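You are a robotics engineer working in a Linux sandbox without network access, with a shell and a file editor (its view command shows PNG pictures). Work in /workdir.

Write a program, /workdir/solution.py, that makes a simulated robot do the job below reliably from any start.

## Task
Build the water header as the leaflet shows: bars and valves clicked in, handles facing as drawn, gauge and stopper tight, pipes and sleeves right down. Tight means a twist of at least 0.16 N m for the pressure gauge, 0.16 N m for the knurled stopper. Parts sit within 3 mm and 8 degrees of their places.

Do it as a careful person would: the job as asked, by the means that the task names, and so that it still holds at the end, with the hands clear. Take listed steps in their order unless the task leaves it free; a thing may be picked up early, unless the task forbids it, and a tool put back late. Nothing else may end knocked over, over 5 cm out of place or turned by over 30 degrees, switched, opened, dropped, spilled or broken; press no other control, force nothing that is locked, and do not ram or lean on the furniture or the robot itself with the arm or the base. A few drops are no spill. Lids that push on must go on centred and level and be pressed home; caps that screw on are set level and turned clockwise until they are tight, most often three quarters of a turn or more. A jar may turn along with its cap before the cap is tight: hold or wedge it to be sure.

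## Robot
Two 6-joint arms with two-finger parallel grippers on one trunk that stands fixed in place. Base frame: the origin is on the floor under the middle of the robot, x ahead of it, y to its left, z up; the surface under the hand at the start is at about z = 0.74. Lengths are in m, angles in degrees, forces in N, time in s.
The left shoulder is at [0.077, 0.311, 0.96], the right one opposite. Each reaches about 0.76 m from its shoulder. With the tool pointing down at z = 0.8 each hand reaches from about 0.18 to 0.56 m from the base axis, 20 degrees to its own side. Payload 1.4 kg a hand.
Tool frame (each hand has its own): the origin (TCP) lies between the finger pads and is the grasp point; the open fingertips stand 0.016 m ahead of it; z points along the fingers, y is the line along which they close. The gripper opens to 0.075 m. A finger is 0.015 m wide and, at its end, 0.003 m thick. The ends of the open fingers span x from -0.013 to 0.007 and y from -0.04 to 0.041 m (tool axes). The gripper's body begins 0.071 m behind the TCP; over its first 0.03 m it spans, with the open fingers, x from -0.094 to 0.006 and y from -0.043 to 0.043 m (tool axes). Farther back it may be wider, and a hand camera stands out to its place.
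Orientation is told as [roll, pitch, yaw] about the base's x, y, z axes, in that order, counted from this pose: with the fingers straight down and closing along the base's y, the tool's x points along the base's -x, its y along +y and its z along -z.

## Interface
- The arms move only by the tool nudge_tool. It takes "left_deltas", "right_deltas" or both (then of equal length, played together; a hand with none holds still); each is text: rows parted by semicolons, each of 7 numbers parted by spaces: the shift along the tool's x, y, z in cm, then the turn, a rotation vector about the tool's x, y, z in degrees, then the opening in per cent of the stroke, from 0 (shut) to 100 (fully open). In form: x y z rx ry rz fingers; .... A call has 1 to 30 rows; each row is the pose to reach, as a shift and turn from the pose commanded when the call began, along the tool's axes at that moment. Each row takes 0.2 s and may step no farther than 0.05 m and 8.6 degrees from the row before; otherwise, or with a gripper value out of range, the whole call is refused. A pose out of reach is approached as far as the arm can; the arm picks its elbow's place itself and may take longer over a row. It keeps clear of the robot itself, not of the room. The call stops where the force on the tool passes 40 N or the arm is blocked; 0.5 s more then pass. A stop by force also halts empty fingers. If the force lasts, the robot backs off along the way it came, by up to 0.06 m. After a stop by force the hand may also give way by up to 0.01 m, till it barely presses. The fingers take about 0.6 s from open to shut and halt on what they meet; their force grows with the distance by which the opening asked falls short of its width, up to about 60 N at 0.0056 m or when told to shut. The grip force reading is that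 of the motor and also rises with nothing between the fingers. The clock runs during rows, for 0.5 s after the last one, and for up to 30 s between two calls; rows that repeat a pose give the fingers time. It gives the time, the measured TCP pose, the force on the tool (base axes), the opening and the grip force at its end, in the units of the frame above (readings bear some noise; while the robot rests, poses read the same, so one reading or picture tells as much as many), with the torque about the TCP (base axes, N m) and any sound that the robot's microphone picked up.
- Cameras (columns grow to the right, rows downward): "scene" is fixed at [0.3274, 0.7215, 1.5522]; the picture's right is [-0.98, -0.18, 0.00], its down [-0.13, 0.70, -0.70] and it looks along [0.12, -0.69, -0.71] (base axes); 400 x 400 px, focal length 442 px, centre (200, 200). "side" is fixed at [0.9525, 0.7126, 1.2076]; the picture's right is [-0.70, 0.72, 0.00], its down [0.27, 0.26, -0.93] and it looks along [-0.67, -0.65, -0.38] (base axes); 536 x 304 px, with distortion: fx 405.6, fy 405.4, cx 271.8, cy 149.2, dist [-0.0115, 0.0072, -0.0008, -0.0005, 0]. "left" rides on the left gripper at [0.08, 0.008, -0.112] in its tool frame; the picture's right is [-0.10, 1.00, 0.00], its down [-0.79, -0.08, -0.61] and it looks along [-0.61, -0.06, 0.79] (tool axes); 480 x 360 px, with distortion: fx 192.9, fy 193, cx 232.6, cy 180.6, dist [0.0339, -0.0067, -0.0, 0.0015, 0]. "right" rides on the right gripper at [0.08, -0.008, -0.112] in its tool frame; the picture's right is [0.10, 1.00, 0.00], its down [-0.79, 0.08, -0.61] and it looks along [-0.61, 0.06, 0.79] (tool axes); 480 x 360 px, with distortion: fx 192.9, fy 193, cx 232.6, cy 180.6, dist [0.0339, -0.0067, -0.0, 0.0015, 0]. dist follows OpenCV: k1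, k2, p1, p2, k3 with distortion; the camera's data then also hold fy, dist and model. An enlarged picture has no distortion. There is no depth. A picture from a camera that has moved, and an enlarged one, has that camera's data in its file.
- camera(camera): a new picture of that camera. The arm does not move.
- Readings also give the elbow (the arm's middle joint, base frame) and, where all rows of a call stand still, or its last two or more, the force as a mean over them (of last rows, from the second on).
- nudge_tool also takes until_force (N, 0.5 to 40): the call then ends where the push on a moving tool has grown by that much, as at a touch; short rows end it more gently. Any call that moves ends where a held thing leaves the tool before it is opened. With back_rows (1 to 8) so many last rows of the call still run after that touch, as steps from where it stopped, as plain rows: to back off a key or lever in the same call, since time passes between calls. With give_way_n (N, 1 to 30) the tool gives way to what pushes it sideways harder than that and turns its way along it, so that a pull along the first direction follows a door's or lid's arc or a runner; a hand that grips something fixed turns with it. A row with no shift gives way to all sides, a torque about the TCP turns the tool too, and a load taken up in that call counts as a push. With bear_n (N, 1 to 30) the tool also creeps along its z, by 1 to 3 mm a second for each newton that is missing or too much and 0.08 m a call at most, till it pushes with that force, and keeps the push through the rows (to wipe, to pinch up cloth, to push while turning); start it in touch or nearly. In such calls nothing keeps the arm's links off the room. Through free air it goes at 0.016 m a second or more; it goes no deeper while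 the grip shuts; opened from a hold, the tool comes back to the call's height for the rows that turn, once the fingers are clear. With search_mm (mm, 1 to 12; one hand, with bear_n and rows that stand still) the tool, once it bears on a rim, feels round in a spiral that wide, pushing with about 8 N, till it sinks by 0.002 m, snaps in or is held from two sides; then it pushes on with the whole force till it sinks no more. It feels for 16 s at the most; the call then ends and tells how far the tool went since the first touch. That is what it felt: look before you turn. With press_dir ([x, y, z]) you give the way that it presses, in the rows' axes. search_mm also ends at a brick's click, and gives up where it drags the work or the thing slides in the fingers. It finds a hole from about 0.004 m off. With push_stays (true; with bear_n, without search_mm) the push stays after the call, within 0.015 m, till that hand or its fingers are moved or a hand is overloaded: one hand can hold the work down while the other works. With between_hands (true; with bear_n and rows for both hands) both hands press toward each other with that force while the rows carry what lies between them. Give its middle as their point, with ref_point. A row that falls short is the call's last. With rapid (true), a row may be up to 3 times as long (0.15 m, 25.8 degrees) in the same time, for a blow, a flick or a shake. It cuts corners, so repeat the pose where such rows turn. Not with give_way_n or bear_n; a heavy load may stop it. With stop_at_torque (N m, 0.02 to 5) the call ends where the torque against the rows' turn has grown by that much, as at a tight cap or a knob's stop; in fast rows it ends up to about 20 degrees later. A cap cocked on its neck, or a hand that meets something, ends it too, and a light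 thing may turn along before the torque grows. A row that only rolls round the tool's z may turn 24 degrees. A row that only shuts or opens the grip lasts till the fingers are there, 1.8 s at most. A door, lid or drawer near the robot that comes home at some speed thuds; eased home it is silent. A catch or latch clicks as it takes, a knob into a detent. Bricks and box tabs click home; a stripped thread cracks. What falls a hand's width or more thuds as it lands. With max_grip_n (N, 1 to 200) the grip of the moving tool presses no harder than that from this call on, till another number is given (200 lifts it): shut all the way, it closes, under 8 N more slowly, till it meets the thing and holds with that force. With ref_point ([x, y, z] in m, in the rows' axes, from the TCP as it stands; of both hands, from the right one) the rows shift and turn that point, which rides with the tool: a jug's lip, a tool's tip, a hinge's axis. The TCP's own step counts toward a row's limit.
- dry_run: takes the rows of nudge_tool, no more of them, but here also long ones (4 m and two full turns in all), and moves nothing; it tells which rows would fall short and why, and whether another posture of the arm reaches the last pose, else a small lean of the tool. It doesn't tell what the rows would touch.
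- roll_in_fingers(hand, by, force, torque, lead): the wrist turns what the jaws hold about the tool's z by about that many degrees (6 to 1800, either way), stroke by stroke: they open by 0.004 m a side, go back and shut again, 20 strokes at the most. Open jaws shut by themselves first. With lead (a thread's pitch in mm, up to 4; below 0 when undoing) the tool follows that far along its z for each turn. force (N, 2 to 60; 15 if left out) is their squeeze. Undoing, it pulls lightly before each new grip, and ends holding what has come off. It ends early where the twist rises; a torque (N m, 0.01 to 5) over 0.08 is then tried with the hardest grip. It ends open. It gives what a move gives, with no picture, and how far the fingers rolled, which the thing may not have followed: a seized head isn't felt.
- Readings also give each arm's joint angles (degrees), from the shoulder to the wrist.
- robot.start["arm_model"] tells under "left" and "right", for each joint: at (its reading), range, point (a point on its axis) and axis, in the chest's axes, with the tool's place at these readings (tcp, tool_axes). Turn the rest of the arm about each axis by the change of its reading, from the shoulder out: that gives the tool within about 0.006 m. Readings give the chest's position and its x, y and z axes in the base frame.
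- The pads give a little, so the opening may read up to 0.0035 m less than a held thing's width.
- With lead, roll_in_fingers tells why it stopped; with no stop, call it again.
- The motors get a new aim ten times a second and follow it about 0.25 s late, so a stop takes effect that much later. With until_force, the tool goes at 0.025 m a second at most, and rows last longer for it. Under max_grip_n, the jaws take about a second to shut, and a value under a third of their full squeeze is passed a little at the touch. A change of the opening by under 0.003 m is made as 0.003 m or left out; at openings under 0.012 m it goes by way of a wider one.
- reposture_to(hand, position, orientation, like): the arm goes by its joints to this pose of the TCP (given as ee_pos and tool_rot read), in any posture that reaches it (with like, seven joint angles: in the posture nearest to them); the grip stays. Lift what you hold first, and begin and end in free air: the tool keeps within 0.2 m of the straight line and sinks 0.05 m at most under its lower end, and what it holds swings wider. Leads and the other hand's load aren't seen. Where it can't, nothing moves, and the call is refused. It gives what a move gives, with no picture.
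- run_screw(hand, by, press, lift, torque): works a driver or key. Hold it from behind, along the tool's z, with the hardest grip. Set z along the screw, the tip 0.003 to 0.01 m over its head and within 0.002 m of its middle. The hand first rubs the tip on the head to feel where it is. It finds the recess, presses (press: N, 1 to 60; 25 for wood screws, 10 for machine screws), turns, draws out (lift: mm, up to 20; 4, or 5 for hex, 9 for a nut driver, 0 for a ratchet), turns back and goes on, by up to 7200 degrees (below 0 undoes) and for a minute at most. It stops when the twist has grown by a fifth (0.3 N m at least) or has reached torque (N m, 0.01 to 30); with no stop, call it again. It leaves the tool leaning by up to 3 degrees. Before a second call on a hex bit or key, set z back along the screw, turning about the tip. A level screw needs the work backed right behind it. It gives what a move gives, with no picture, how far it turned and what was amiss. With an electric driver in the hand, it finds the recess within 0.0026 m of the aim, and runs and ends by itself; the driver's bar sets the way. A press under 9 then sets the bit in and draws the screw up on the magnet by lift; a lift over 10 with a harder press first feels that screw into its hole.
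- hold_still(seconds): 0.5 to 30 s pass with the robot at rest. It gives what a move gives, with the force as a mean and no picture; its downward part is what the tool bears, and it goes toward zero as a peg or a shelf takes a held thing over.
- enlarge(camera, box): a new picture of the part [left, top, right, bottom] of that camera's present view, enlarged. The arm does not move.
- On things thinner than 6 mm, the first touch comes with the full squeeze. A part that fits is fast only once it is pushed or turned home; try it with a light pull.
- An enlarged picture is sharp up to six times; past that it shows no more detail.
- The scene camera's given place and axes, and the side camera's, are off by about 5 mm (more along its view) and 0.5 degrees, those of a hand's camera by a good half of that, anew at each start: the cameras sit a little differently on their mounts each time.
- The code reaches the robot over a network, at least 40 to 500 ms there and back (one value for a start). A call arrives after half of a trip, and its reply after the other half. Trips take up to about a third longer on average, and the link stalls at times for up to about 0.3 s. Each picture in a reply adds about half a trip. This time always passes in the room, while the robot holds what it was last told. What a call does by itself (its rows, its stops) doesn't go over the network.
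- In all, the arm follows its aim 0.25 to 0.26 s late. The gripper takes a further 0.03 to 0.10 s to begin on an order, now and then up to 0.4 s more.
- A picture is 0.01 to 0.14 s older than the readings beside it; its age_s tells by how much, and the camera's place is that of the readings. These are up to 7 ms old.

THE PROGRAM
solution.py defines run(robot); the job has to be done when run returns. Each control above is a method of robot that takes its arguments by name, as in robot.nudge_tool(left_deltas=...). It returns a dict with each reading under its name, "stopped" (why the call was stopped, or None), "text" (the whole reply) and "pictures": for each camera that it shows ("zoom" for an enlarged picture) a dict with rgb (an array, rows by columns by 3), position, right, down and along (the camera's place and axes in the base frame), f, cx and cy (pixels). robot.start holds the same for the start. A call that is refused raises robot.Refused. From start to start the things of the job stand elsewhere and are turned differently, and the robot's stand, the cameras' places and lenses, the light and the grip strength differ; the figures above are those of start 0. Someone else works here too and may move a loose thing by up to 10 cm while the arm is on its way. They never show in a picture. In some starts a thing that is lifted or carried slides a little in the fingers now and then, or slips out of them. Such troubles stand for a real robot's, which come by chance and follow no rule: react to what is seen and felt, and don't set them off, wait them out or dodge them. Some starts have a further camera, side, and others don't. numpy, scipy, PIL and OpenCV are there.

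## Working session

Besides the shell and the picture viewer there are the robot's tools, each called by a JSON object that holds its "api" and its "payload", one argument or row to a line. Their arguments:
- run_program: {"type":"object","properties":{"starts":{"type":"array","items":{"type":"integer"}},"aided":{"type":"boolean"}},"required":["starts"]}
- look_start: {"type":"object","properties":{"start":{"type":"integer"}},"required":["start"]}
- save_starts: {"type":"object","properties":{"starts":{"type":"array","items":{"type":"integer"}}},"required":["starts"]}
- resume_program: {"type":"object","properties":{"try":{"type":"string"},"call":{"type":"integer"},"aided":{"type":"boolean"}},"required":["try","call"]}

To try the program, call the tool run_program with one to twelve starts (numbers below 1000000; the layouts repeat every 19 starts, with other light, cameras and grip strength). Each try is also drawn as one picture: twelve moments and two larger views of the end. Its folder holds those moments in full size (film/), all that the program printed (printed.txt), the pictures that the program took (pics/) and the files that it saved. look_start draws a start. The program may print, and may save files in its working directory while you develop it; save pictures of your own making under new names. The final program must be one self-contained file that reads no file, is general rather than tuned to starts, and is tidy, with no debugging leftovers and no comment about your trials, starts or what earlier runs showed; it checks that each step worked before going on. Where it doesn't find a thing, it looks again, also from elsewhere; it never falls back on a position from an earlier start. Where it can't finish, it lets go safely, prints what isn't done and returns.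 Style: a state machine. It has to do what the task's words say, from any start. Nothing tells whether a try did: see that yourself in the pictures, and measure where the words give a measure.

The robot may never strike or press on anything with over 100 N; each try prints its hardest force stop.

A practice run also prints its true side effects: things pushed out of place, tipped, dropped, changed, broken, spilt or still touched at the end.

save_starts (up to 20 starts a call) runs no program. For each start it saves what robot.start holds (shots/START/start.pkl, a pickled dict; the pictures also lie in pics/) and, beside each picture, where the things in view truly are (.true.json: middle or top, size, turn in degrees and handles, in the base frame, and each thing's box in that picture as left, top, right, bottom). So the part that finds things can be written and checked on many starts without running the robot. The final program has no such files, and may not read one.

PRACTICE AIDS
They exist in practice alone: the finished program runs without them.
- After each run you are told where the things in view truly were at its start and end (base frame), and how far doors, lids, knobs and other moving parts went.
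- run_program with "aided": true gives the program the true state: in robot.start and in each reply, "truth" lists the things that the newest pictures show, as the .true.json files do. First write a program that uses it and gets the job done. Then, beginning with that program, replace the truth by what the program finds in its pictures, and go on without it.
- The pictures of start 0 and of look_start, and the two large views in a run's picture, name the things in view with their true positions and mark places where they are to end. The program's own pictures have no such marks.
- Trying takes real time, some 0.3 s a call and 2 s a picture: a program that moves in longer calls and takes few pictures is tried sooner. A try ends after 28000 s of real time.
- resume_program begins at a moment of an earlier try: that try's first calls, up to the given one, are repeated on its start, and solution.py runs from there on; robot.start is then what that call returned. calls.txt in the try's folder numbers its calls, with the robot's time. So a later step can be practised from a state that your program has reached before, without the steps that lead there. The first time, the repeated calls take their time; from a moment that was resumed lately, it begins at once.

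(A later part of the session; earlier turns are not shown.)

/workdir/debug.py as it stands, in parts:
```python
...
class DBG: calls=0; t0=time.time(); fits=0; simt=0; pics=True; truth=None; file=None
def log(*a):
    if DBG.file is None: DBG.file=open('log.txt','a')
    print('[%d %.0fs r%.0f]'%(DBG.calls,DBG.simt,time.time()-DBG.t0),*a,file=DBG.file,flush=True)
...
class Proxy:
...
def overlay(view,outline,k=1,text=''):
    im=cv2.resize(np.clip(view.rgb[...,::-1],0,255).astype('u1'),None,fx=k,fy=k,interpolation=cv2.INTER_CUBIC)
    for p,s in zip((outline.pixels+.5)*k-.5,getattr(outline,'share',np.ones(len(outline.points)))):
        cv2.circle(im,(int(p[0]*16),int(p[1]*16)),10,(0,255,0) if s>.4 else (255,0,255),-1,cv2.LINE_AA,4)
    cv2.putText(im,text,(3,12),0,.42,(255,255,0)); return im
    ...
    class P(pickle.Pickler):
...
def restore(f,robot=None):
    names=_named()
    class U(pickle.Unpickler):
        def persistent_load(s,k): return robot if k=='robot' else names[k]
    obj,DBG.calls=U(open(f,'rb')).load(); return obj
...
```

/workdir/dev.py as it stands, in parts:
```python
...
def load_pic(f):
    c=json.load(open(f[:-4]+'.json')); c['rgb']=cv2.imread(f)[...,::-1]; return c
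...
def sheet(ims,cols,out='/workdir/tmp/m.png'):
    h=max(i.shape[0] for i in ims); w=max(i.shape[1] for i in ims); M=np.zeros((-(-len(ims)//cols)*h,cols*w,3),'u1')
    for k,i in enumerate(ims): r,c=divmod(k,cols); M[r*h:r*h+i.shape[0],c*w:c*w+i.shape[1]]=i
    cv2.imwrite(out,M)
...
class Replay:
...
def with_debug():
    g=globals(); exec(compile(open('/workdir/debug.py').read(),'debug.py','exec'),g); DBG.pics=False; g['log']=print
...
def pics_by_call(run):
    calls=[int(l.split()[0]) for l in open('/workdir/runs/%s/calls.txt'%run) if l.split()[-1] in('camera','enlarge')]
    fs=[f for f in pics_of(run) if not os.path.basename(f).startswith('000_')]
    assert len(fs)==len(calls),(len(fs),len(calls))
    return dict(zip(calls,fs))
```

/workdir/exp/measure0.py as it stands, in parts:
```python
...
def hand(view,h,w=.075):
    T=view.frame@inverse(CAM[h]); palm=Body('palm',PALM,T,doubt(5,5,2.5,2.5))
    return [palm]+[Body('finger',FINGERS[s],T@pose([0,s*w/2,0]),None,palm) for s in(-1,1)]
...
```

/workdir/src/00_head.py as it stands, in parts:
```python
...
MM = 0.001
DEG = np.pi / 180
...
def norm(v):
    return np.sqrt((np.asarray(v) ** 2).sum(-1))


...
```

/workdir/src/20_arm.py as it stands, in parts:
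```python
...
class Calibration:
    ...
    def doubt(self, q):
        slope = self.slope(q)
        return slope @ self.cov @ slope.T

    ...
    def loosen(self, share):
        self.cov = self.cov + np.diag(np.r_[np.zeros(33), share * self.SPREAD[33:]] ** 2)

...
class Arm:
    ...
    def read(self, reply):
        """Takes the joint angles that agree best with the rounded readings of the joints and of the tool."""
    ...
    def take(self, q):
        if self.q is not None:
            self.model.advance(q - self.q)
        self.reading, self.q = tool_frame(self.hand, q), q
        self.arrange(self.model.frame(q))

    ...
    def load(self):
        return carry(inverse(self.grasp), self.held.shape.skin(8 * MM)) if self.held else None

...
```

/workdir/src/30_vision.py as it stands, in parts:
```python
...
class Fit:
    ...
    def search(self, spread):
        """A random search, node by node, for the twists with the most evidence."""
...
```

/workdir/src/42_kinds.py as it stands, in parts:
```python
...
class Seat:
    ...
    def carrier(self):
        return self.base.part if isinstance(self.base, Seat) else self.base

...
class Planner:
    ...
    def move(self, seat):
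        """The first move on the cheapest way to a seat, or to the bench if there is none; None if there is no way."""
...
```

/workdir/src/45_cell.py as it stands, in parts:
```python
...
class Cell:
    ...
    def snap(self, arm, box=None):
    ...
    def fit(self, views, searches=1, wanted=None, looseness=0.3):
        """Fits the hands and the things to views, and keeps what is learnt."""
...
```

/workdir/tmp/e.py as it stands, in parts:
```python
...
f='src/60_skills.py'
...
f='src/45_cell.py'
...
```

```bash
cd /workdir && cat > exp/t42.py <<'E'
exec(open('/workdir/dev.py').read()); with_debug(); DBG.fitlog=True
run='046_start42'; P=pics_by_call(run)
tr=[]
with open('runs/%s/trace.pkl'%run,'rb') as f:
    while True:
        try: tr.append(pickle.load(f))
        except EOFError: break
ims=[]
for rep in range(4):
    job=restore('runs/%s/ck/1015_ENTER.pkl'%run); arm=job.move.arm; part=arm.held
    job.seat.carrier.loosen(0.4,.3,.7,.2)
    t=[x for x in tr if x['n']==1016][0]; arm.take(t['q1'])
    def view(n):
        p=load_pic(P[n]); p['rgb']=np.ascontiguousarray(p['rgb']); job.robot=Replay({}); job.robot.pic=p; return job.snap(arm)
    print('doubt',np.sqrt(np.diag(arm.model.doubt(arm.q)))/[MM,MM,MM,DEG,DEG,DEG])
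    part.loosen(1,1,1.5,1.5); v=view(1017); f=job.fit([v],1); ims.append(overlay(v,f.outlines[0]))
    print([(b.name,round(b.support,2),int(b.seen/MM)) for b in job.things if b.seen>.05])
    v=view(1018); part.loosen(.7,.7,1,1); f=job.fit([v],1); ims.append(overlay(v,f.outlines[0]))
    print([(b.name,round(b.support,2),int(b.seen/MM)) for b in job.things if b.seen>.05])
ims=ims[:2]+[cv2.imread('runs/%s/fit/%d_0.jpg'%(run,n)) for n in(1017,1018)]
sheet(ims,2)
E
./T exp/t42.py
```

```text
doubt [1.57 1.58 1.43 0.3  0.3  0.3 ]
   fit l [-2.7  1.3 -4.1] mm [ 0.4  0.5 -0.1] deg held 0.66 sup 0.63/1549 0.3s
[('board', np.float64(0.74), 1003), ('leaflet', np.float64(0.85), 650), ('pipe tray', np.float64(0.19), 335), ('parts tray', np.float64(0.58), 822), ('hot bar', np.float64(0.5), 548), ('cold bar', np.float64(0.55), 698), ('blue pipe', np.float64(0.66), 196), ('blue pipe', np.float64(0.56), 71), ('gauge', np.float64(0.82), 309), ('stopper', np.float64(0.68), 107), ('blue valve', np.float64(0.72), 162), ('blue valve', np.float64(0.74), 175), ('blue valve', np.float64(0.75), 186), ('sleeve', np.float64(0.31), 126), ('red valve', np.float64(0.59), 104)]
   fit l [ 3.8 -1.1  4. ] mm [-0.7 -0.3  0.1] deg held 0.66 sup 0.62/1744 0.4s
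[('board', np.float64(0.6), 359), ('leaflet', np.float64(0.39), 346), ('pipe tray', np.float64(0.23), 77), ('parts tray', np.float64(0.78), 85), ('hot bar', np.float64(0.61), 563), ('cold bar', np.float64(0.69), 322), ('red pipe', np.float64(0.32), 62), ('blue pipe', np.float64(0.66), 207), ('gauge', np.float64(0.78), 158), ('stopper', np.float64(0.76), 105), ('blue valve', np.float64(0.69), 149), ('blue valve', np.float64(0.75), 184), ('blue valve', np.float64(0.8), 185), ('red valve', np.float64(0.64), 115)]
doubt [1.57 1.58 1.43 0.3  0.3  0.3 ]
   fit l [-2.7  1.6 -4.5] mm [ 0.2  0.5 -0. ] deg held 0.66 sup 0.64/1552 0.3s
[('board', np.float64(0.74), 1003), ('leaflet', np.float64(0.84), 650), ('pipe tray', np.float64(0.38), 341), ('parts tray', np.float64(0.58), 830), ('hot bar', np.float64(0.5), 540), ('cold bar', np.float64(0.55), 698), ('blue pipe', np.float64(0.66), 196), ('blue pipe', np.float64(0.49), 71), ('gauge', np.float64(0.81), 309), ('stopper', np.float64(0.68), 107), ('blue valve', np.float64(0.72), 162), ('blue valve', np.float64(0.74), 175), ('blue valve', np.float64(0.75), 186), ('sleeve', np.float64(0.31), 126), ('red valve', np.float64(0.58), 104)]
   fit l [ 2.  -0.7 -2.4] mm [-0.2 -0.7 -0.2] deg held 0.66 sup 0.24/1702 0.4s
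[('board', np.float64(0.27), 357), ('leaflet', np.float64(0.47), 294), ('pipe tray', np.float64(0.2), 81), ('parts tray', np.float64(0.09), 85), ('hot bar', np.float64(0.14), 529), ('cold bar', np.float64(0.14), 365), ('blue pipe', np.float64(0.66), 207), ('gauge', np.float64(0.1), 155), ('stopper', np.float64(0.16), 105), ('blue valve', np.float64(0.2), 148), ('blue valve', np.float64(0.2), 185), ('blue valve', np.float64(0.23), 186), ('red valve', np.float64(0.14), 109)]
doubt [1.57 1.58 1.43 0.3  0.3  0.3 ]
   fit l [-2.7  1.3 -4. ] mm [ 0.4  0.5 -0.1] deg held 0.66 sup 0.63/1554 0.3s
[('board', np.float64(0.73), 1008), ('leaflet', np.float64(0.84), 650), ('pipe tray', np.float64(0.2), 336), ('parts tray', np.float64(0.58), 823), ('hot bar', np.float64(0.5), 548), ('cold bar', np.float64(0.56), 701), ('blue pipe', np.float64(0.66), 198), ('blue pipe', np.float64(0.59), 71), ('gauge', np.float64(0.82), 309), ('stopper', np.float64(0.68), 107), ('blue valve', np.float64(0.72), 162), ('blue valve', np.float64(0.74), 175), ('blue valve', np.float64(0.75), 186), ('sleeve', np.float64(0.3), 126), ('red valve', np.float64(0.61), 104)]
   fit l [ 2.7 -0.6 -0.4] mm [-0.6 -0.5  0. ] deg held 0.66 sup 0.28/1717 0.4s
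[('board', np.float64(0.32), 348), ('leaflet', np.float64(0.49), 311), ('pipe tray', np.float64(0.32), 76), ('parts tray', np.float64(0.31), 85), ('hot bar', np.float64(0.17), 542), ('cold bar', np.float64(0.14), 357), ('blue pipe', np.float64(0.66), 207), ('gauge', np.float64(0.12), 155), ('stopper', np.float64(0.19), 105), ('blue valve', np.float64(0.27), 148), ('blue valve', np.float64(0.23), 185), ('blue valve', np.float64(0.25), 186), ('red valve', np.float64(0.14), 112)]
doubt [1.57 1.58 1.43 0.3  0.3  0.3 ]
   fit l [-2.7  1.4 -4. ] mm [ 0.4  0.5 -0.1] deg held 0.66 sup 0.63/1553 0.3s
[('board', np.float64(0.74), 1008), ('leaflet', np.float64(0.84), 650), ('pipe tray', np.float64(0.18), 336), ('parts tray', np.float64(0.58), 823), ('hot bar', np.float64(0.5), 548), ('cold bar', np.float64(0.55), 700), ('blue pipe', np.float64(0.66), 196), ('blue pipe', np.float64(0.59), 71), ('gauge', np.float64(0.82), 309), ('stopper', np.float64(0.68), 107), ('blue valve', np.float64(0.72), 163), ('blue valve', np.float64(0.74), 175), ('blue valve', np.float64(0.75), 186), ('sleeve', np.float64(0.3), 126), ('red valve', np.float64(0.58), 104)]
   fit l [ 3.8 -1.   3.9] mm [-0.7 -0.3  0.2] deg held 0.66 sup 0.61/1740 0.4s
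[('board', np.float64(0.59), 359), ('leaflet', np.float64(0.4), 346), ('pipe tray', np.float64(0.22), 77), ('parts tray', np.float64(0.78), 85), ('hot bar', np.float64(0.6), 560), ('cold bar', np.float64(0.65), 322), ('red pipe', np.float64(0.31), 59), ('blue pipe', np.float64(0.66), 207), ('gauge', np.float64(0.78), 160), ('stopper', np.float64(0.75), 105), ('blue valve', np.float64(0.67), 149), ('blue valve', np.float64(0.74), 184), ('blue valve', np.float64(0.79), 185), ('red valve', np.float64(0.61), 115)]
doubt [1.57 1.58 1.43 0.3  0.3  0.3 ]
   fit l [-2.7  1.3 -4.1] mm [ 0.4  0.5 -0.1] deg held 0.66 sup 0.63/1549 0.3s
[('board', np.float64(0.74), 1003), ('leaflet', np.float64(0.85), 650), ('pipe tray', np.float64(0.19), 335), ('parts tray', np.float64(0.58), 822), ('hot bar', np.float64(0.5), 548), ('cold bar', np.float64(0.55), 698), ('blue pipe', np.float64(0.66), 196), ('blue pipe', np.float64(0.56), 71), ('gauge', np.float64(0.82), 309), ('stopper', np.float64(0.68), 107), ('blue valve', np.float64(0.72), 162), ('blue valve', np.float64(0.74), 175), ('blue valve', np.float64(0.75), 186), ('sleeve', np.float64(0.31), 126), ('red valve', np.float64(0.59), 104)]
   fit l [ 3.8 -1.1  4. ] mm [-0.7 -0.3  0.1] deg held 0.66 sup 0.62/1744 0.4s
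[('board', np.float64(0.6), 359), ('leaflet', np.float64(0.39), 346), ('pipe tray', np.float64(0.23), 77), ('parts tray', np.float64(0.78), 85), ('hot bar', np.float64(0.61), 563), ('cold bar', np.float64(0.69), 322), ('red pipe', np.float64(0.32), 62), ('blue pipe', np.float64(0.66), 207), ('gauge', np.float64(0.78), 158), ('stopper', np.float64(0.76), 105), ('blue valve', np.float64(0.69), 149), ('blue valve', np.float64(0.75), 184), ('blue valve', np.float64(0.8), 185), ('red valve', np.float64(0.64), 115)]
doubt [1.57 1.58 1.43 0.3  0.3  0.3 ]
   fit l [-2.7  1.6 -4.5] mm [ 0.2  0.5 -0. ] deg held 0.66 sup 0.64/1552 0.3s
[('board', np.float64(0.74), 1003), ('leaflet', np.float64(0.84), 650), ('pipe tray', np.float64(0.38), 341), ('parts tray', np.float64(0.58), 830), ('hot bar', np.float64(0.5), 540), ('cold bar', np.float64(0.55), 698), ('blue pipe', np.float64(0.66), 196), ('blue pipe', np.float64(0.49), 71), ('gauge', np.float64(0.81), 309), ('stopper', np.float64(0.68), 107), ('blue valve', np.float64(0.72), 162), ('blue valve', np.float64(0.74), 175), ('blue valve', np.float64(0.75), 186), ('sleeve', np.float64(0.31), 126), ('red valve', np.float64(0.58), 104)]
   fit l [ 2.  -0.7 -2.4] mm [-0.2 -0.7 -0.2] deg held 0.66 sup 0.24/1702 0.4s
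[('board', np.float64(0.27), 357), ('leaflet', np.float64(0.47), 294), ('pipe tray', np.float64(0.2), 81), ('parts tray', np.float64(0.09), 85), ('hot bar', np.float64(0.14), 529), ('cold bar', np.float64(0.14), 365), ('blue pipe', np.float64(0.66), 207), ('gauge', np.float64(0.1), 155), ('stopper', np.float64(0.16), 105), ('blue valve', np.float64(0.2), 148), ('blue valve', np.float64(0.2), 185), ('blue valve', np.float64(0.23), 186), ('red valve', np.float64(0.14), 109)]
doubt [1.57 1.58 1.43 0.3  0.3  0.3 ]
   fit l [-2.7  1.3 -4. ] mm [ 0.4  0.5 -0.1] deg held 0.66 sup 0.63/1554 0.3s
[('board', np.float64(0.73), 1008), ('leaflet', np.float64(0.84), 650), ('pipe tray', np.float64(0.2), 336), ('parts tray', np.float64(0.58), 823), ('hot bar', np.float64(0.5), 548), ('cold bar', np.float64(0.56), 701), ('blue pipe', np.float64(0.66), 198), ('blue pipe', np.float64(0.59), 71), ('gauge', np.float64(0.82), 309), ('stopper', np.float64(0.68), 107), ('blue valve', np.float64(0.72), 162), ('blue valve', np.float64(0.74), 175), ('blue valve', np.float64(0.75), 186), ('sleeve', np.float64(0.3), 126), ('red valve', np.float64(0.61), 104)]
   fit l [ 2.7 -0.6 -0.4] mm [-0.6 -0.5  0. ] deg held 0.66 sup 0.28/1717 0.4s
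[('board', np.float64(0.32), 348), ('leaflet', np.float64(0.49), 311), ('pipe tray', np.float64(0.32), 76), ('parts tray', np.float64(0.31), 85), ('hot bar', np.float64(0.17), 542), ('cold bar', np.float64(0.14), 357), ('blue pipe', np.float64(0.66), 207), ('gauge', np.float64(0.12), 155), ('stopper', np.float64(0.19), 105), ('blue valve', np.float64(0.27), 148), ('blue valve', np.float64(0.23), 185), ('blue valve', np.float64(0.25), 186), ('red valve', np.float64(0.14), 112)]
doubt [1.57 1.58 1.43 0.3  0.3  0.3 ]
   fit l [-2.7  1.4 -4. ] mm [ 0.4  0.5 -0.1] deg held 0.66 sup 0.63/1553 0.3s
[('board', np.float64(0.74), 1008), ('leaflet', np.float64(0.84), 650), ('pipe tray', np.float64(0.18), 336), ('parts tray', np.float64(0.58), 823), ('hot bar', np.float64(0.5), 548), ('cold bar', np.float64(0.55), 700), ('blue pipe', np.float64(0.66), 196), ('blue pipe', np.float64(0.59), 71), ('gauge', np.float64(0.82), 309), ('stopper', np.float64(0.68), 107), ('blue valve', np.float64(0.72), 163), ('blue valve', np.float64(0.74), 175), ('blue valve', np.float64(0.75), 186), ('sleeve', np.float64(0.3), 126), ('red valve', np.float64(0.58), 104)]
   fit l [ 3.8 -1.   3.9] mm [-0.7 -0.3  0.2] deg held 0.66 sup 0.61/1740 0.4s
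[('board', np.float64(0.59), 359), ('leaflet', np.float64(0.4), 346), ('pipe tray', np.float64(0.22), 77), ('parts tray', np.float64(0.78), 85), ('hot bar', np.float64(0.6), 560), ('cold bar', np.float64(0.65), 322), ('red pipe', np.float64(0.31), 59), ('blue pipe', np.float64(0.66), 207), ('gauge', np.float64(0.78), 160), ('stopper', np.float64(0.75), 105), ('blue valve', np.float64(0.67), 149), ('blue valve', np.float64(0.74), 184), ('blue valve', np.float64(0.79), 185), ('red valve', np.float64(0.61), 115)]
```

```bash
cd /workdir && cat T; cat > tmp/a.py <<'E'
exec(open('/workdir/dev.py').read())
run='046_start42'; P=pics_by_call(run)
for n in (1015,1017,1018,1021,1022,1023):
    if n in P:
        c=json.load(open(P[n][:-4]+'.json')); print(n,os.path.basename(P[n]),c['position'],c['along'],c.get('age_s'))
# statistics: successive pictures of the same camera with no move in between
for run in sorted(os.listdir('runs')):
    if not run.startswith('046'): continue
    P=pics_by_call(run); d=[]
    for n in P:
        if n+1 in P:
            a,b=(json.load(open(P[k][:-4]+'.json')) for k in(n,n+1))
            x=norm(np.array(a['position'])-b['position'])
            if x<.03: d.append((x/MM,n))
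    v=np.array([x for x,_ in d]); print(run,len(v),np.percentile(v,[50,75,90,99]),[(round(float(x),1),n) for x,n in sorted(d)[-6:]])
E
python tmp/a.py; sed -n '1016,1020p' runs/046_start42/calls.txt
```

```text
#!/bin/bash
# T script args... : runs the script on two cores, splitting the args
export OMP_NUM_THREADS=1 OPENBLAS_NUM_THREADS=1 OPENCV_FOR_THREADS_NUM=1
s=$1; shift; A=(); B=(); i=0
for x in ${@:-$(seq 0 18)}; do if ((i%2)); then B+=($x); else A+=($x); fi; i=$((i+1)); done
(python $s ${A[@]} 2>&1 > /workdir/tmp/o1.txt) & (python $s ${B[@]} 2>&1 > /workdir/tmp/o2.txt); wait
cat /workdir/tmp/o1.txt /workdir/tmp/o2.txt | sort -s -n -k1,1
1015 1079_zoom.png [0.4772, 0.4477, 0.8897] [0.8575, -0.0224, -0.514] 0.027
1017 1081_left.png [0.3427, 0.1662, 0.9829] [0.8045, -0.269, -0.5296] 0.047
1018 1082_zoom.png [0.3439, 0.1657, 0.9839] [0.8087, -0.2709, -0.5221] 0.051
1021 1085_right.png [0.3449, -0.114, 0.9794] [0.6355, 0.7653, -0.1023] 0.049
1022 1086_zoom.png [0.3445, 0.1655, 0.9848] [0.8111, -0.2717, -0.5179] 0.05
1023 1087_zoom.png [0.3448, -0.114, 0.9793] [0.6351, 0.7657, -0.1025] 0.035
046_start42 66 [0.1  0.14 0.24 2.16] [(0.2, 737), (0.2, 718), (1.1, 92), (1.6, 1017), (1.7, 1173), (3.0, 1004)]
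046_start45 72 [0.14 0.14 0.17 0.54] [(0.2, 255), (0.2, 913), (0.2, 704), (0.2, 1372), (0.4, 864), (1.0, 555)]
046_start48 79 [0.1  0.14 0.15 0.39] [(0.2, 1060), (0.2, 1110), (0.2, 1071), (0.4, 673), (0.4, 488), (0.4, 478)]
046_start50 68 [0.1  0.11 0.14 0.58] [(0.2, 653), (0.2, 1397), (0.2, 1007), (0.3, 441), (0.5, 1219), (0.8, 163)]
046_start51 68 [0.22 0.32 0.57 0.75] [(0.6, 679), (0.6, 647), (0.6, 1042), (0.7, 104), (0.7, 1188), (0.8, 1342)]
046_start54 74 [0.14 0.24 0.52 1.12] [(0.8, 67), (0.8, 93), (0.9, 179), (1.0, 429), (1.1, 724), (1.1, 415)]
046_start56 67 [0.22 0.32 0.54 1.25] [(0.6, 674), (0.6, 425), (0.8, 1400), (1.1, 429), (1.2, 184), (1.4, 1167)]
046_start57 105 [0.1  0.17 0.32 0.73] [(0.5, 1239), (0.5, 1081), (0.6, 661), (0.6, 70), (0.7, 847), (0.8, 526)]
1016 1980.5 s nudge_tool
1017 1980.8 s camera
1018 1981.6 s enlarge
1019 1983.5 s reposture_to
1020 1987.8 s nudge_tool
```

```bash
cd /workdir && ./P 046_start42 1065 1420 210 | grep -v "swing\|lane\|close_in\|right_up\|shove\|approach\|clasp" | cut -c1-260 | head -60
```

```text
1065 watch sup 0.69/0.38 xy -2.2 1.2 depth 13.5 rot 5.8 14.1 0.0 
1083 examine False blue pipe sup 0.33 seen 418 xy 0.2 -0.6 depth 13.8 rot -0.3 4.9 -0.0 filled False over [4.04 -0.21]
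1083 *** SETBACK the blue pipe isn't in its seat
1083 SURVEY
1117 parts blue pipe(609 494 796 t0)42 blue pipe(607 394 796 t0)34 sleeve(407 -393 764 t0)37 sleeve(401 -242 764 t0)34 sleeve(405 -343 764 t0)34 sleeve(403 -293 764 t0)31 sleeve(449 -133 748 t0)26 MISSING ['blu
1133 examine False blue pipe sup 0.15 seen 458 xy 0.6 -0.4 depth 18.6 rot -0.3 2.2 -0.0 filled True over [2.32 0.14]
1133 *** SETBACK the blue pipe isn't in its seat
1133 SURVEY
1169 parts blue pipe(608 394 796 t0)43 blue pipe(609 494 796 t0)44 sleeve(407 -392 764 t0)42 sleeve(405 -342 764 t0)38 sleeve(403 -292 764 t0)36 sleeve(401 -242 764 t0)34 sleeve(450 -133 748 t0)30 blue pipe(856
1169 PICK blue pipe(609 494 796 t0) left cost 0.6 w16 at [605.7 493. 793.7] az 15 tilt 30 -> at [463. 117.8 876.1] az -17 tilt 30 seat risk 0.3
1174 track blue pipe sup 0.85 seen 213 [0.5 0.6 0.8] mm [0.2 -0.1 0. ] deg
1176 track blue pipe sup 0.75 seen 213 [-0.3 0.1 0. ] mm [0.2 0. 0. ] deg
1184 track blue pipe sup 0.69 seen 199 in hand [-2.4 0.1 2.9] mm [-0.1 -1.5 0.1] deg
1187 track blue pipe sup 0.61 seen 204 in hand [-2.6 0.1 3.8] mm [-0.1 -1.8 0.1] deg
1192 watch sup 0.76/0.47 xy -1.4 4.3 depth -29.7 rot 0.7 -0.8 -0.0 land -5.40 6.97
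1195 watch sup 0.74/0.51 xy -8.6 7.1 depth -8.9 rot 1.0 -0.4 -0.0 land -9.66 8.28
1199 watch sup 0.83/0.54 xy -10.6 3.9 depth -7.7 rot 0.3 0.8 0.0 land -11.65 5.09
1205 watch sup 0.84/0.55 xy -10.8 3.7 depth -7.4 rot 0.1 0.7 -0.0 land -11.77 4.84
1209 watch sup 0.82/0.55 xy -10.8 3.6 depth -7.3 rot 0.3 0.9 0.0 land -11.82 4.68
1215 watch sup 0.87/0.54 xy -10.9 3.6 depth -7.1 rot 0.4 0.6 0.0 land -11.87 4.66
1219 watch sup 0.83/0.55 xy -11.2 3.5 depth -6.5 rot 0.4 0.9 0.0 land -12.03 4.53
1225 watch sup 0.83/0.54 xy -11.2 3.6 depth -6.3 rot 0.5 0.8 0.0 land -12.05 4.58
1229 watch sup 0.82/0.55 xy -10.8 3.4 depth -7.3 rot 1.0 0.8 0.0 land -11.69 4.47
1235 watch sup 0.85/0.55 xy -10.9 3.4 depth -7.1 rot 1.0 0.8 0.0 land -11.76 4.50
1239 watch sup 0.76/0.49 xy -8.9 1.8 depth -12.6 rot 0.4 0.5 -0.0 land -10.36 3.25
1246 watch sup 0.74/0.52 xy -9.1 1.9 depth -12.5 rot 0.3 0.7 -0.0 land -10.49 3.28
1250 watch sup 0.78/0.58 xy 5.5 -1.7 depth -10.2 rot -0.7 -1.4 -0.0 land 4.39 -1.05
1253 watch sup 0.78/0.57 xy 1.4 -0.5 depth -8.4 rot -0.7 -0.5 -0.0 land 0.40 0.12
1258 watch sup 0.81/0.59 xy 1.4 -0.1 depth -2.8 rot -0.5 0.4 0.0 land 1.08 0.13
1264 watch sup 0.81/0.61 xy 2.5 -0.8 depth -8.3 rot -1.0 0.0 -0.0 land 1.52 -0.20
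1270 watch sup 0.80/0.59 xy 2.0 -1.0 depth -8.4 rot -1.1 0.1 0.0 land 1.00 -0.37
1275 watch sup 0.79/0.58 xy 1.0 -0.6 depth -8.2 rot -1.0 0.5 -0.0 land 0.01 0.10
1280 watch sup 0.80/0.60 xy 0.3 -0.1 depth -2.6 rot -0.8 0.9 0.0 land -0.06 0.14
1283 watch sup 0.86/0.59 xy 0.2 -0.1 depth -2.5 rot -1.5 0.1 -0.0 land -0.06 0.10
1286 watch sup 0.80/0.58 xy 1.3 -0.6 depth -7.7 rot -1.8 -0.3 -0.0 land 0.41 0.01
1291 watch sup 0.84/0.61 xy 0.7 -0.2 depth -2.6 rot -1.4 0.4 0.0 land 0.39 0.02
1294 watch sup 0.83/0.59 xy 0.7 -0.2 depth -2.6 rot -1.3 0.2 0.0 land 0.37 -0.01
1298 watch sup 0.84/0.74 xy 0.9 -0.2 depth -2.6 rot -1.2 0.0 0.0 land 0.61 -0.05
1302 watch sup 0.84/0.74 xy 3.0 -0.4 depth -8.6 rot -0.6 -0.8 0.0 land 1.98 0.20
1305 watch sup 0.84/0.73 xy 1.5 -1.1 depth -8.1 rot -1.0 -0.4 0.0 land 0.43 -0.44
1310 watch sup 0.88/0.74 xy 0.6 -0.3 depth -8.1 rot -0.8 -0.1 -0.0 land -0.43 0.33
1313 watch sup 0.86/0.75 xy 0.1 0.3 depth 4.7 rot -0.2 2.0 0.0 
1313 FASTEN
1316 watch sup 0.85/0.74 xy -0.0 0.3 depth 4.9 rot -0.9 0.0 -0.0 
1319 watch sup 0.86/0.75 xy -0.1 0.3 depth 4.9 rot -1.0 -0.3 0.0 
1322 watch sup 0.87/0.74 xy -0.1 0.3 depth 4.9 rot -1.0 -0.4 0.0 
1325 watch sup 0.86/0.74 xy -0.0 0.2 depth 5.0 rot -0.8 -0.7 0.0 
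1326 call nudge_tool left {} F [-0.1, -0.4, 4.4] w 0.0146 | heard: pop / stopped in row 6 (left hand): the arm was blocked; the commanded pose is now the measured one
1328 watch sup 0.85/0.75 xy -0.0 0.2 depth 5.0 rot -0.9 -0.5 0.0 
1333 watch sup 0.84/0.75 xy -0.6 -0.1 depth 4.8 rot -1.1 1.3 0.0 
1337 watch sup 0.85/0.73 xy -0.8 -0.3 depth 4.0 rot -1.7 3.2 -0.0 
1341 watch sup 0.78/0.75 xy -0.4 -0.2 depth 4.0 rot -1.5 3.2 -0.0 
1345 watch sup 0.80/0.75 xy -0.4 -0.1 depth 4.0 rot -1.4 3.3 -0.0 
1363 examine False blue pipe sup 0.34 seen 450 xy -1.2 0.4 depth 6.1 rot -6.4 0.5 0.0 filled False over [-1.06 3.76]
1363 *** SETBACK the blue pipe isn't in its seat
1363 SURVEY
1401 parts blue pipe(607 394 796 t0)49 sleeve(407 -392 764 t0)44 sleeve(405 -342 764 t0)42 sleeve(403 -292 764 t0)42 sleeve(401 -242 764 t0)37 sleeve(450 -132 748 t0)30 blue pipe(856 -566 780 t16)16 MISSING ['b
1417 examine False blue pipe sup 0.26 seen 452 xy -1.7 0.9 depth 18.6 rot -2.3 0.1 0.0 filled True over [-2.24 1.32]
1417 *** SETBACK the blue pipe isn't in its seat
1417 SURVEY
```

```bash
cd /workdir && cat src/35_finder.py
```

```text
# ---------------------------------------------------------------- finding things

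TELLING = np.array([0, 1, 1, 1.3, 2, 2, 0.7, 2, 0.3, 1, 0.6, 1])


def within(points, region):
    return ((points[..., :2] > region[0]) & (points[..., :2] < region[1])).all(-1)


class Finder:
    """Searches views for the pose at which a shape covers the most of its own colours and the least of the bench."""

    def __init__(self, views):
        self.views = views
        ground = LIKENESS[:, [BENCH, WOOD]].max(1, keepdims=True)
        table = np.clip(1.3 * LIKENESS - 0.7 * ground - 0.3, -1, 1)
        table[:, ANY] = -0.7 * ground[:, 0]
        table = np.clip(100 * table, -100, 100).astype(np.int8)
        self.votes = []
        for view in views:
            votes = table[view.likeness(cv2.GaussianBlur(view.rgb, (0, 0), 0.6))].astype(np.int16)
            wooden = (votes[..., ANY] < -50) * ~view.hidden * np.float32(1)
            red, blue, bright = np.moveaxis(colour_features(view.rgb) - view.tint.astype(np.float32), -1, 0)
            around = cv2.blur(bright * wooden, (35, 35)) / (cv2.blur(wooden, (35, 35)) + 1e-3)
            votes[..., WOOD] = np.clip(600 * (bright - around), -100, 100) * wooden
            votes[..., PAPER] = np.clip(500 * (blue - red - 0.22), -100, 100)
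            votes = cv2.GaussianBlur(votes, (0, 0), 0.7).astype(np.int8)
            votes[view.hidden] = votes[[0, -1]] = votes[:, [0, -1]] = 0
            self.votes.append(votes)

    def explain(self, body):
        """A known body takes the votes of the pixels that it accounts for."""
        solids = [points for points, kind in zip(body.corners(), body.shape.material) if kind not in (WOOD, SHADE)]
        for view, votes in zip(self.views, self.votes):
            margin = int(1.5 + 1.5 * MM * view.f / norm(body.middle - view.eye))
            votes[view.mask(solids, margin) & (votes[..., ANY] > -55)] = 0

    def score(self, frames, swatches):
        """For each frame, the weighted votes for some swatches, and the weight of all that vote at all."""
        points, normals, materials, signs = swatches
        total, weight = np.zeros((2, len(frames)))
        middle, size = carry(frames, points.mean(0)), np.ptp(points, axis=0).max()
        world = carry(frames, points).astype(np.float32)
        for view, votes in zip(self.views, self.votes):
            pixels, depth = view.project(middle)
            some = np.nonzero(view.holds(pixels, -0.5 * size * view.f / depth[:, None]) & (depth > 0.03))[0]
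            local = (world[some] - view.eye.astype(np.float32)) @ view.frame[:3, :3].astype(np.float32)
            scale = np.float32(view.f) / np.maximum(local[..., 2], 1e-3)
            column, row = (np.clip(local[..., i] * scale + np.float32(view.centre[i] + 0.5), 0, view.size[i] - 1)
                           .astype(np.int32) for i in (0, 1))
            facing = np.einsum("ni,nij->nj", unit(view.eye - middle[some]), frames[some, :3, :3]) @ normals.T > 0.1
            cast = votes[row, column, np.where(facing, materials, ANY)] * signs
            share = np.minimum(view.f / depth[some] / 600, 1.3) ** 2 / 100
            total[some] += share * cast.mean(-1)
            weight[some] += share * abs(cast).mean(-1)
        return total, weight

    def cover(self, body, others):
        """The votes of the pixels in which a body would show among others, and the number of those pixels."""
        scene, total, area = Scene(others + [body]), 0.0, 1.0
        for view, votes in zip(self.views, self.votes):
            if view.sight(body) > 100:
                pixels = np.clip(view.project(carry(body.frame, body.shape.hull))[0], 0, view.size - 1).astype(int)
                low, high = pixels.min(0), pixels.max(0) + 1
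                stride = 1 + int(np.sqrt((high - low).prod() / 900))
                pixels = np.mgrid[low[0]:high[0]:stride, low[1]:high[1]:stride].reshape(2, -1).T
                _, solid, material, _ = scene.cast(view.eye, view.rays(pixels))
                weights = TELLING[material] * stride ** 2 * (solid >= len(scene.solids) - len(body.shape.solids))
                total += weights @ votes[pixels[:, 1], pixels[:, 0], material] / 100
                area += weights @ view.shows(pixels)
        return total, area

    def places(self, shape, region):
        """Clusters of points over the bench that most views show in a shape's main colour, the plainest first."""
        material, points = shape.swatches[2][self.main_swatches(shape)[0]], [np.zeros((0, 3))]
        for view, votes in zip(self.views, self.votes):
            pixels = np.argwhere(votes[..., material] > 40)[:, ::-1]
            if len(pixels):
                rays = view.rays(RNG.choice(pixels, 5000) + RNG.uniform(-0.5, 0.5, (5000, 2)))
                heights = BENCH_Z + RNG.uniform(0.002, 0.04 + min(2 * shape.size, 0.05), len(rays))
                points.append(view.eye + rays * ((heights - view.eye[2]) / np.minimum(rays[:, 2], -0.01))[:, None])
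        points = np.vstack(points)
        points = points[within(points, region)]
        total, weight = self.score(pose(points), (0 * Z[None], Z[None], np.array([material]), 1))
        order = np.argsort(-total / (weight + 0.7))
        points, merits = points[order], (total / (weight + 0.7))[order]
        while len(points) and merits[0] > 0.15:
            near = norm((points - points[0])[:, :2]) < 0.012 + 0.5 * shape.size
            yield points[near & (merits > 0.6 * merits[0])]
            points, merits = points[~near], merits[~near]

    @staticmethod
    def main_swatches(shape):
        materials = shape.swatches[2]
        return np.nonzero(materials == np.bincount(materials, TELLING[materials]).argmax())[0]

    def scatter(self, shape, ground, seeds):
        """Random frames in which a shape rests on the ground and has a swatch of its main colour over a seed."""
        count = int(20000 * shape.size)
        own = shape.swatches[0][RNG.choice(self.main_swatches(shape), count)]
        axes = turn(np.outer(RNG.uniform(-np.pi, np.pi, count), Z)) @ RNG.choice(shape.postures, count)
        return ground.rested(shape, pose(RNG.choice(seeds, count) - (axes @ own[..., None])[..., 0], axes))

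    @staticmethod
    def grid(region):
        """Level frames all over a region of the bench that are turned no more than a little."""
        steps = [np.arange(low, high, 14 * MM) for low, high in region.T] + [[BENCH_Z], np.arange(-27, 28, 6) * DEG]
        rows = np.stack(np.meshgrid(*steps), -1).reshape(-1, 4)
        return pose(rows[:, :3], turn(np.outer(rows[:, 3], Z)))

    def climb(self, shape, ground, frames, schedule):
        """Improves frames by random steps, and thins them out on the way; the best come first."""
        def merit(tries):
            total = self.score(tries, shape.swatches)[0]
            return total if shape.flat else total - abs(total) * ground.fault(shape, tries)

        half = (shape.high - shape.low) / 2
        spread = np.r_[0.004 + 0.12 * half, np.clip(0.007 / np.sqrt(half @ half - half ** 2), 0, 0.25)]
        spread[2:5] *= not shape.flat
        merits = merit(frames)
        for keep, size in schedule:
            frames = self.distinct(shape, frames[np.argsort(-merits)], keep)
            twists = RNG.normal(size=(len(frames), 30, 6)) * spread * size * RNG.uniform(0.3, 1.6, (30, 1))
            twists *= RNG.random(twists.shape) < 0.6
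            twists[:, 0] = 0
            tries = frames[:, None] @ twist_about(twists, shape.middle)
            merits = merit(tries.reshape(-1, 4, 4)).reshape(len(frames), -1)
            frames, merits = tries[np.arange(len(frames)), merits.argmax(1)], merits.max(1)
        return frames[np.argsort(-merits)]

    def hunt_flat(self, shape, region):
        """Likely frames of a flat shape in a region, the best first."""
        frames = self.climb(shape, None, self.grid(region), ((70, 0.6), (30, 0.5), (14, 0.3), (9, 0.2), (7, 0.1)))
        return frames[within(carry(frames, shape.middle), region)]

    def hunt(self, shape, ground, seeds):
        """Likely frames of a part that has its main colour at some seeds."""
        frames = self.climb(shape, ground, self.scatter(shape, ground, seeds), ((16, 1), (10, 1), (6, 0.7), (4, 0.5)))
        frames = np.concatenate([frames, self.variants(shape, ground, frames[0])])
        frames = self.climb(shape, ground, frames, ((16, 0.8), (12, 0.6), (8, 0.5), (5, 0.3), (4, 0.15)))
        frames = self.distinct(shape, frames, 3)
        if shape.round:
            upright = ground.rested(shape, pose(carry(frames[:1], shape.middle)))
            frames = self.distinct(shape, np.concatenate([upright, frames]), 4)
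        return frames

    @staticmethod
    def variants(shape, ground, frame):
        """Other ways in which a shape might lie at the place of a frame."""
        longest = np.argmax(shape.high - shape.low)
        spins = frame[:3, :3] @ turn(np.outer(np.arange(4) * np.pi / 2, np.eye(3)[longest]))
        axes = [spins, turn(np.pi * Z) @ spins]
        if longest != 1:
            axes.append(turn(np.outer(np.arange(8) * np.pi / 4, Z)))
        axes = np.concatenate(axes)
        frames = pose(carry(frame, shape.centroid) - axes @ shape.centroid, axes)
        return np.concatenate([frames, ground.rested(shape, frames)])

    @staticmethod
    def distinct(shape, frames, count):
        """The first frames that differ clearly from those before them."""
        marks = carry(frames, shape.middle)
        axes = frames[:, :3, 2:3] if shape.round else frames[:, :3, :3]
        left, chosen = np.arange(len(frames)), []
        while len(left) and len(chosen) < count:
            chosen.append(left[0])
            agree = (axes[left] * axes[left[0]]).sum(1)
            alike = (abs(agree) if shape.reversible else agree).min(1) > 0.85
            left = left[(norm(marks[left] - marks[left[0]]) > 0.004 + 0.3 * min(shape.size, 0.06)) | ~alike]
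        return frames[chosen]


class Ground:
    """Maps of the heights on which a thing may rest: the least and the most that they can be."""

    CELL = 2 * MM

    def __init__(self, bodies):
        self.level, self.high = np.full((2, 600, 900), BENCH_Z, np.float32)
        for body in bodies:
            if body.shape.material[0] == WOOD:
                for corners, material in zip(body.corners(), body.shape.material):
                    outline, top = cv2.convexHull(self.cells(corners)[:, ::-1].copy()), corners[:, 2].max()
                    if material == SHADE:
                        cv2.fillConvexPoly(self.level, outline, top - HOLE_DEPTH)
                    else:
                        for heights in (self.high, self.level)[:1 + (material == WOOD)]:
                            cv2.fillConvexPoly(heights, outline, top)
        self.low, self.high = cv2.erode(self.level, np.ones((5, 5))), cv2.dilate(self.high, np.ones((3, 3)))

    def cells(self, points):
        return np.clip((points[..., :2] + [0, 0.9]) / self.CELL + 0.5, 0, [599, 899]).astype(np.int32)

    def gaps(self, shape, frames, *maps):
        """How far a shape is above each of some maps, at each frame."""
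        points = carry(frames, np.vstack([shape.swatches[0][::2], shape.hull]))
        rows, columns = np.moveaxis(self.cells(points), -1, 0)
        return [(points[..., 2] - heights[rows, columns]).min(-1) for heights in maps]

    def fault(self, shape, frames):
        """How much a shape floats or is sunk; 1 is too much to be believed."""
        low, high = self.gaps(shape, frames, self.low, self.high)
        return (np.maximum(high - MM, 0) + np.maximum(-low - MM, 0)) / (16 * MM)

    def rested(self, shape, frames):
        """The same frames, raised or lowered until a shape touches the ground."""
        return shifted(frames, np.multiply.outer(-self.gaps(shape, frames, self.low)[0], Z))
```

```bash
cd /workdir && f=runs/046_start42/fit; ./M 3 0.8 $f/1083_0.jpg $f/1083_1.jpg $f/1195_1.jpg $f/1298_1.jpg $f/1325_0.jpg $f/1325_1.jpg && echo ok
```

```text
ok
```

View /workdir/tmp/m.png

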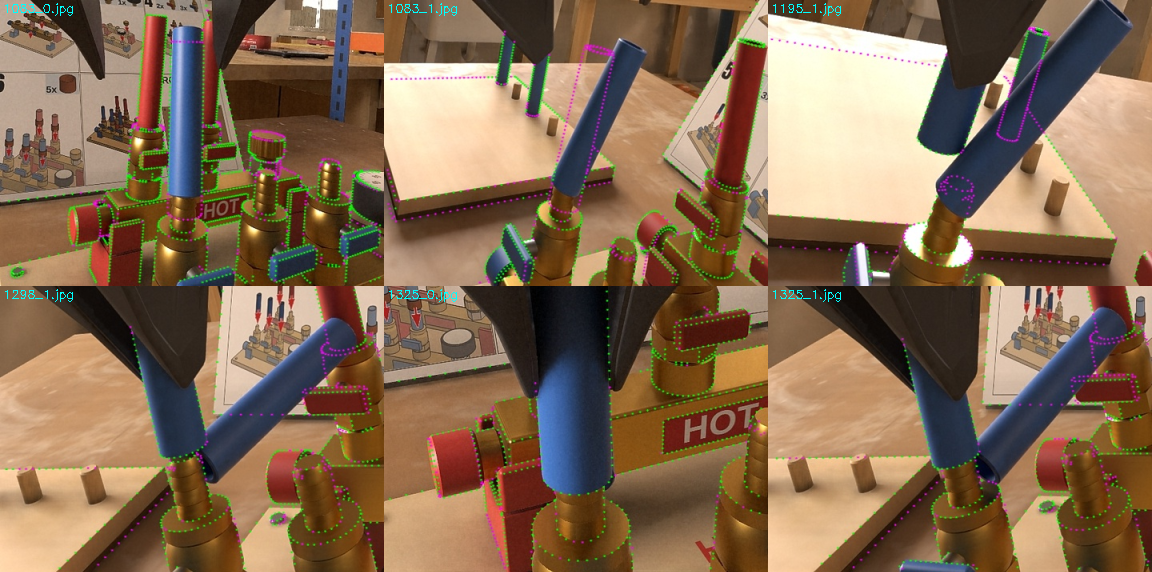

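```bash
cd /workdir && cat > tmp/a.py <<'E'
import glob,re
for kind in('pipe',):
  for f in sorted(glob.glob('runs/04[456]*/log.txt')):
    cur=None; out=[]; fast=False
    for l in open(f):
        m=re.search(r'PICK (\w+ ?\w*)\(.*?\) (\w+)',l)
        if m: cur=m.group(1); hand=m.group(2); fast=False
        if not cur or kind not in cur: continue
        if l.strip().endswith('FASTEN'): fast=True; out.append('| %s%s %s'%(cur[0],hand[0],last))
        m=re.search(r'watch sup ([\d.]+)/([\d.]+).*depth ([-\d.]+)',l)
        if m:
            last='%.0f'%float(m.group(3))+('(c%s)'%m.group(2)[1:] if float(m.group(2))<.55 else '')
            if fast and shove: out.append(shove+':'+last)
            shove=None
        m=re.search(r'shove (\d+)',l)
        if m: shove=m.group(1)
    print(f[5:16],' '.join(out))
E
python tmp/a.py; cat > tmp/b.py <<'E'
import glob,re,collections
import numpy as np
D=collections.defaultdict(list)
for f in sorted(glob.glob('runs/04[56]*/log.txt')):
    cur=None
    for l in open(f):
        m=re.search(r'PICK (\w+ ?\w*)\(',l)
        if m: cur=m.group(1).split()[-1]
        m=re.search(r'watch sup ([\d.]+)/([\d.]+)',l)
        if m and '42' not in f[9:]: D[cur].append((float(m.group(1)),float(m.group(2))))
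for k,v in D.items(): v=np.array(v); print(k,len(v),'part',np.percentile(v[:,0],[0,1,5,50]).round(2),'carrier',np.percentile(v[:,1],[0,1,5,50]).round(2))
E
python tmp/b.py
```

```text
044_start39 | rl 6 8:20 14:20 | rl 18 8:20 14:20 | bl 10 8:20 14:20 | bl 10 8:20 14:20 | bl 11 8:20 14:20
044_start46 | rl 7 8:20 14:20 | rl 4 8:20 14:20 | bl 4 8:20 14:20 | bl 19 8:20 14:20 | bl 6 8:13 14:16 20:20 | br 20 8:20 14:20 | bl 21 8:21 14:21
044_start52 | rl 6 8:20 14:19 | rl 8(c.52) 8:24(c.42) 14:11(c.44) 20:11(c.50) 26:8(c.51) 32:25(c.28) | bl 7 8:20 14:18 20:20 | bl 6 8:20 14:19 | bl 4 8:20 14:20
044_start62 | rl 19 8:20 14:20 | rl 12 8:20 14:16 20:20 | bl 9 8:20 14:20 | bl 7 8:20 14:20 | bl 8 8:20 14:20
045_start44 | rl 9 8:20 14:20 | rl 7 8:20 14:20(c.52) | bl 8 8:20 14:18 | bl 3 8:20 14:20 | bl 6 8:20 14:20
045_start49 
045_start53 | rl 14 8:20 14:20 | rl 14(c.48) 8:20(c.45) 14:20(c.46) | bl 9 8:20 14:20 | bl 11 8:20 14:20 | bl 7 8:20 14:20
045_start58 | rl 18 8:20 14:18 20:20 | rl 9 8:20 14:20 | bl 8 8:20 14:20 | bl 19 8:20 14:20 | bl 12 8:20 14:20
046_start42 | rl 7 8:20(c.52) 14:20(c.52) | rl 4 8:20 14:20 | bl 10(c.40) 8:10(c.39) 14:10(c.38) 20:10(c.40) 26:10(c.40) 32:14(c.39) | bl 5 8:5 14:5 20:5 26:5 32:5
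046_start45 | rl 10 8:20 14:20 | rl 15 8:20 14:20 | bl 11 8:20(c.50) 14:20(c.51) | bl 10 8:20 14:20 | bl 10 8:20(c.49) 14:20(c.51)
046_start48 | rl 11 8:20 14:14 20:20 | rl 11 8:20 14:20 | bl 11 8:20 14:20 | bl 11 8:20 14:20 | bl 13 8:20 14:20
046_start50 | rl 20 8:20 14:20 | rl 19(c.43) 8:20(c.42) 14:20(c.42) | bl 7 8:20 14:19 | bl 6 8:20 14:20 | bl 7 8:20 14:20
046_start51 | rl 8 8:20(c.53) 14:20(c.54) | rl 21 8:22 14:22 | rl 22(c.50) 8:22(c.52) 14:22(c.49) | rl 10 8:20 14:20 | bl 11 8:20 14:20 | bl 9 8:20 14:20 | bl 4 8:20 14:20
046_start54 | rl 11 8:20 14:19 | rl 9 8:20 14:18 | bl 9 8:19 14:20 | bl 8 8:20 14:20 | bl 6 8:20 14:20
046_start56 | rl 5 8:20(c.54) 14:20(c.54) | rl 6 8:20 14:20 | bl 7 8:20(c.53) 14:20(c.50) | bl 6 8:20 14:20 | bl 20 8:20 14:20
046_start57 | rl 6 8:20 14:20 | rr 16 8:20 14:20 | bl 19 8:20 14:20 | bl 8 8:20 14:20 | bl 9 8:20(c.52) 14:20(c.53)
bar 141 part [0.56 0.57 0.6  0.66] carrier [0.55 0.55 0.57 0.68]
stopper 55 part [0.5  0.51 0.57 0.68] carrier [0.57 0.57 0.59 0.68]
gauge 91 part [0.53 0.57 0.6  0.7 ] carrier [0.49 0.56 0.59 0.7 ]
valve 439 part [0.31 0.36 0.6  0.72] carrier [0.33 0.45 0.63 0.71]
pipe 406 part [0.66 0.7  0.72 0.82] carrier [0.42 0.45 0.51 0.7 ]
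sleeve 378 part [0.43 0.47 0.5  0.61] carrier [0.6  0.75 0.81 0.91]
```

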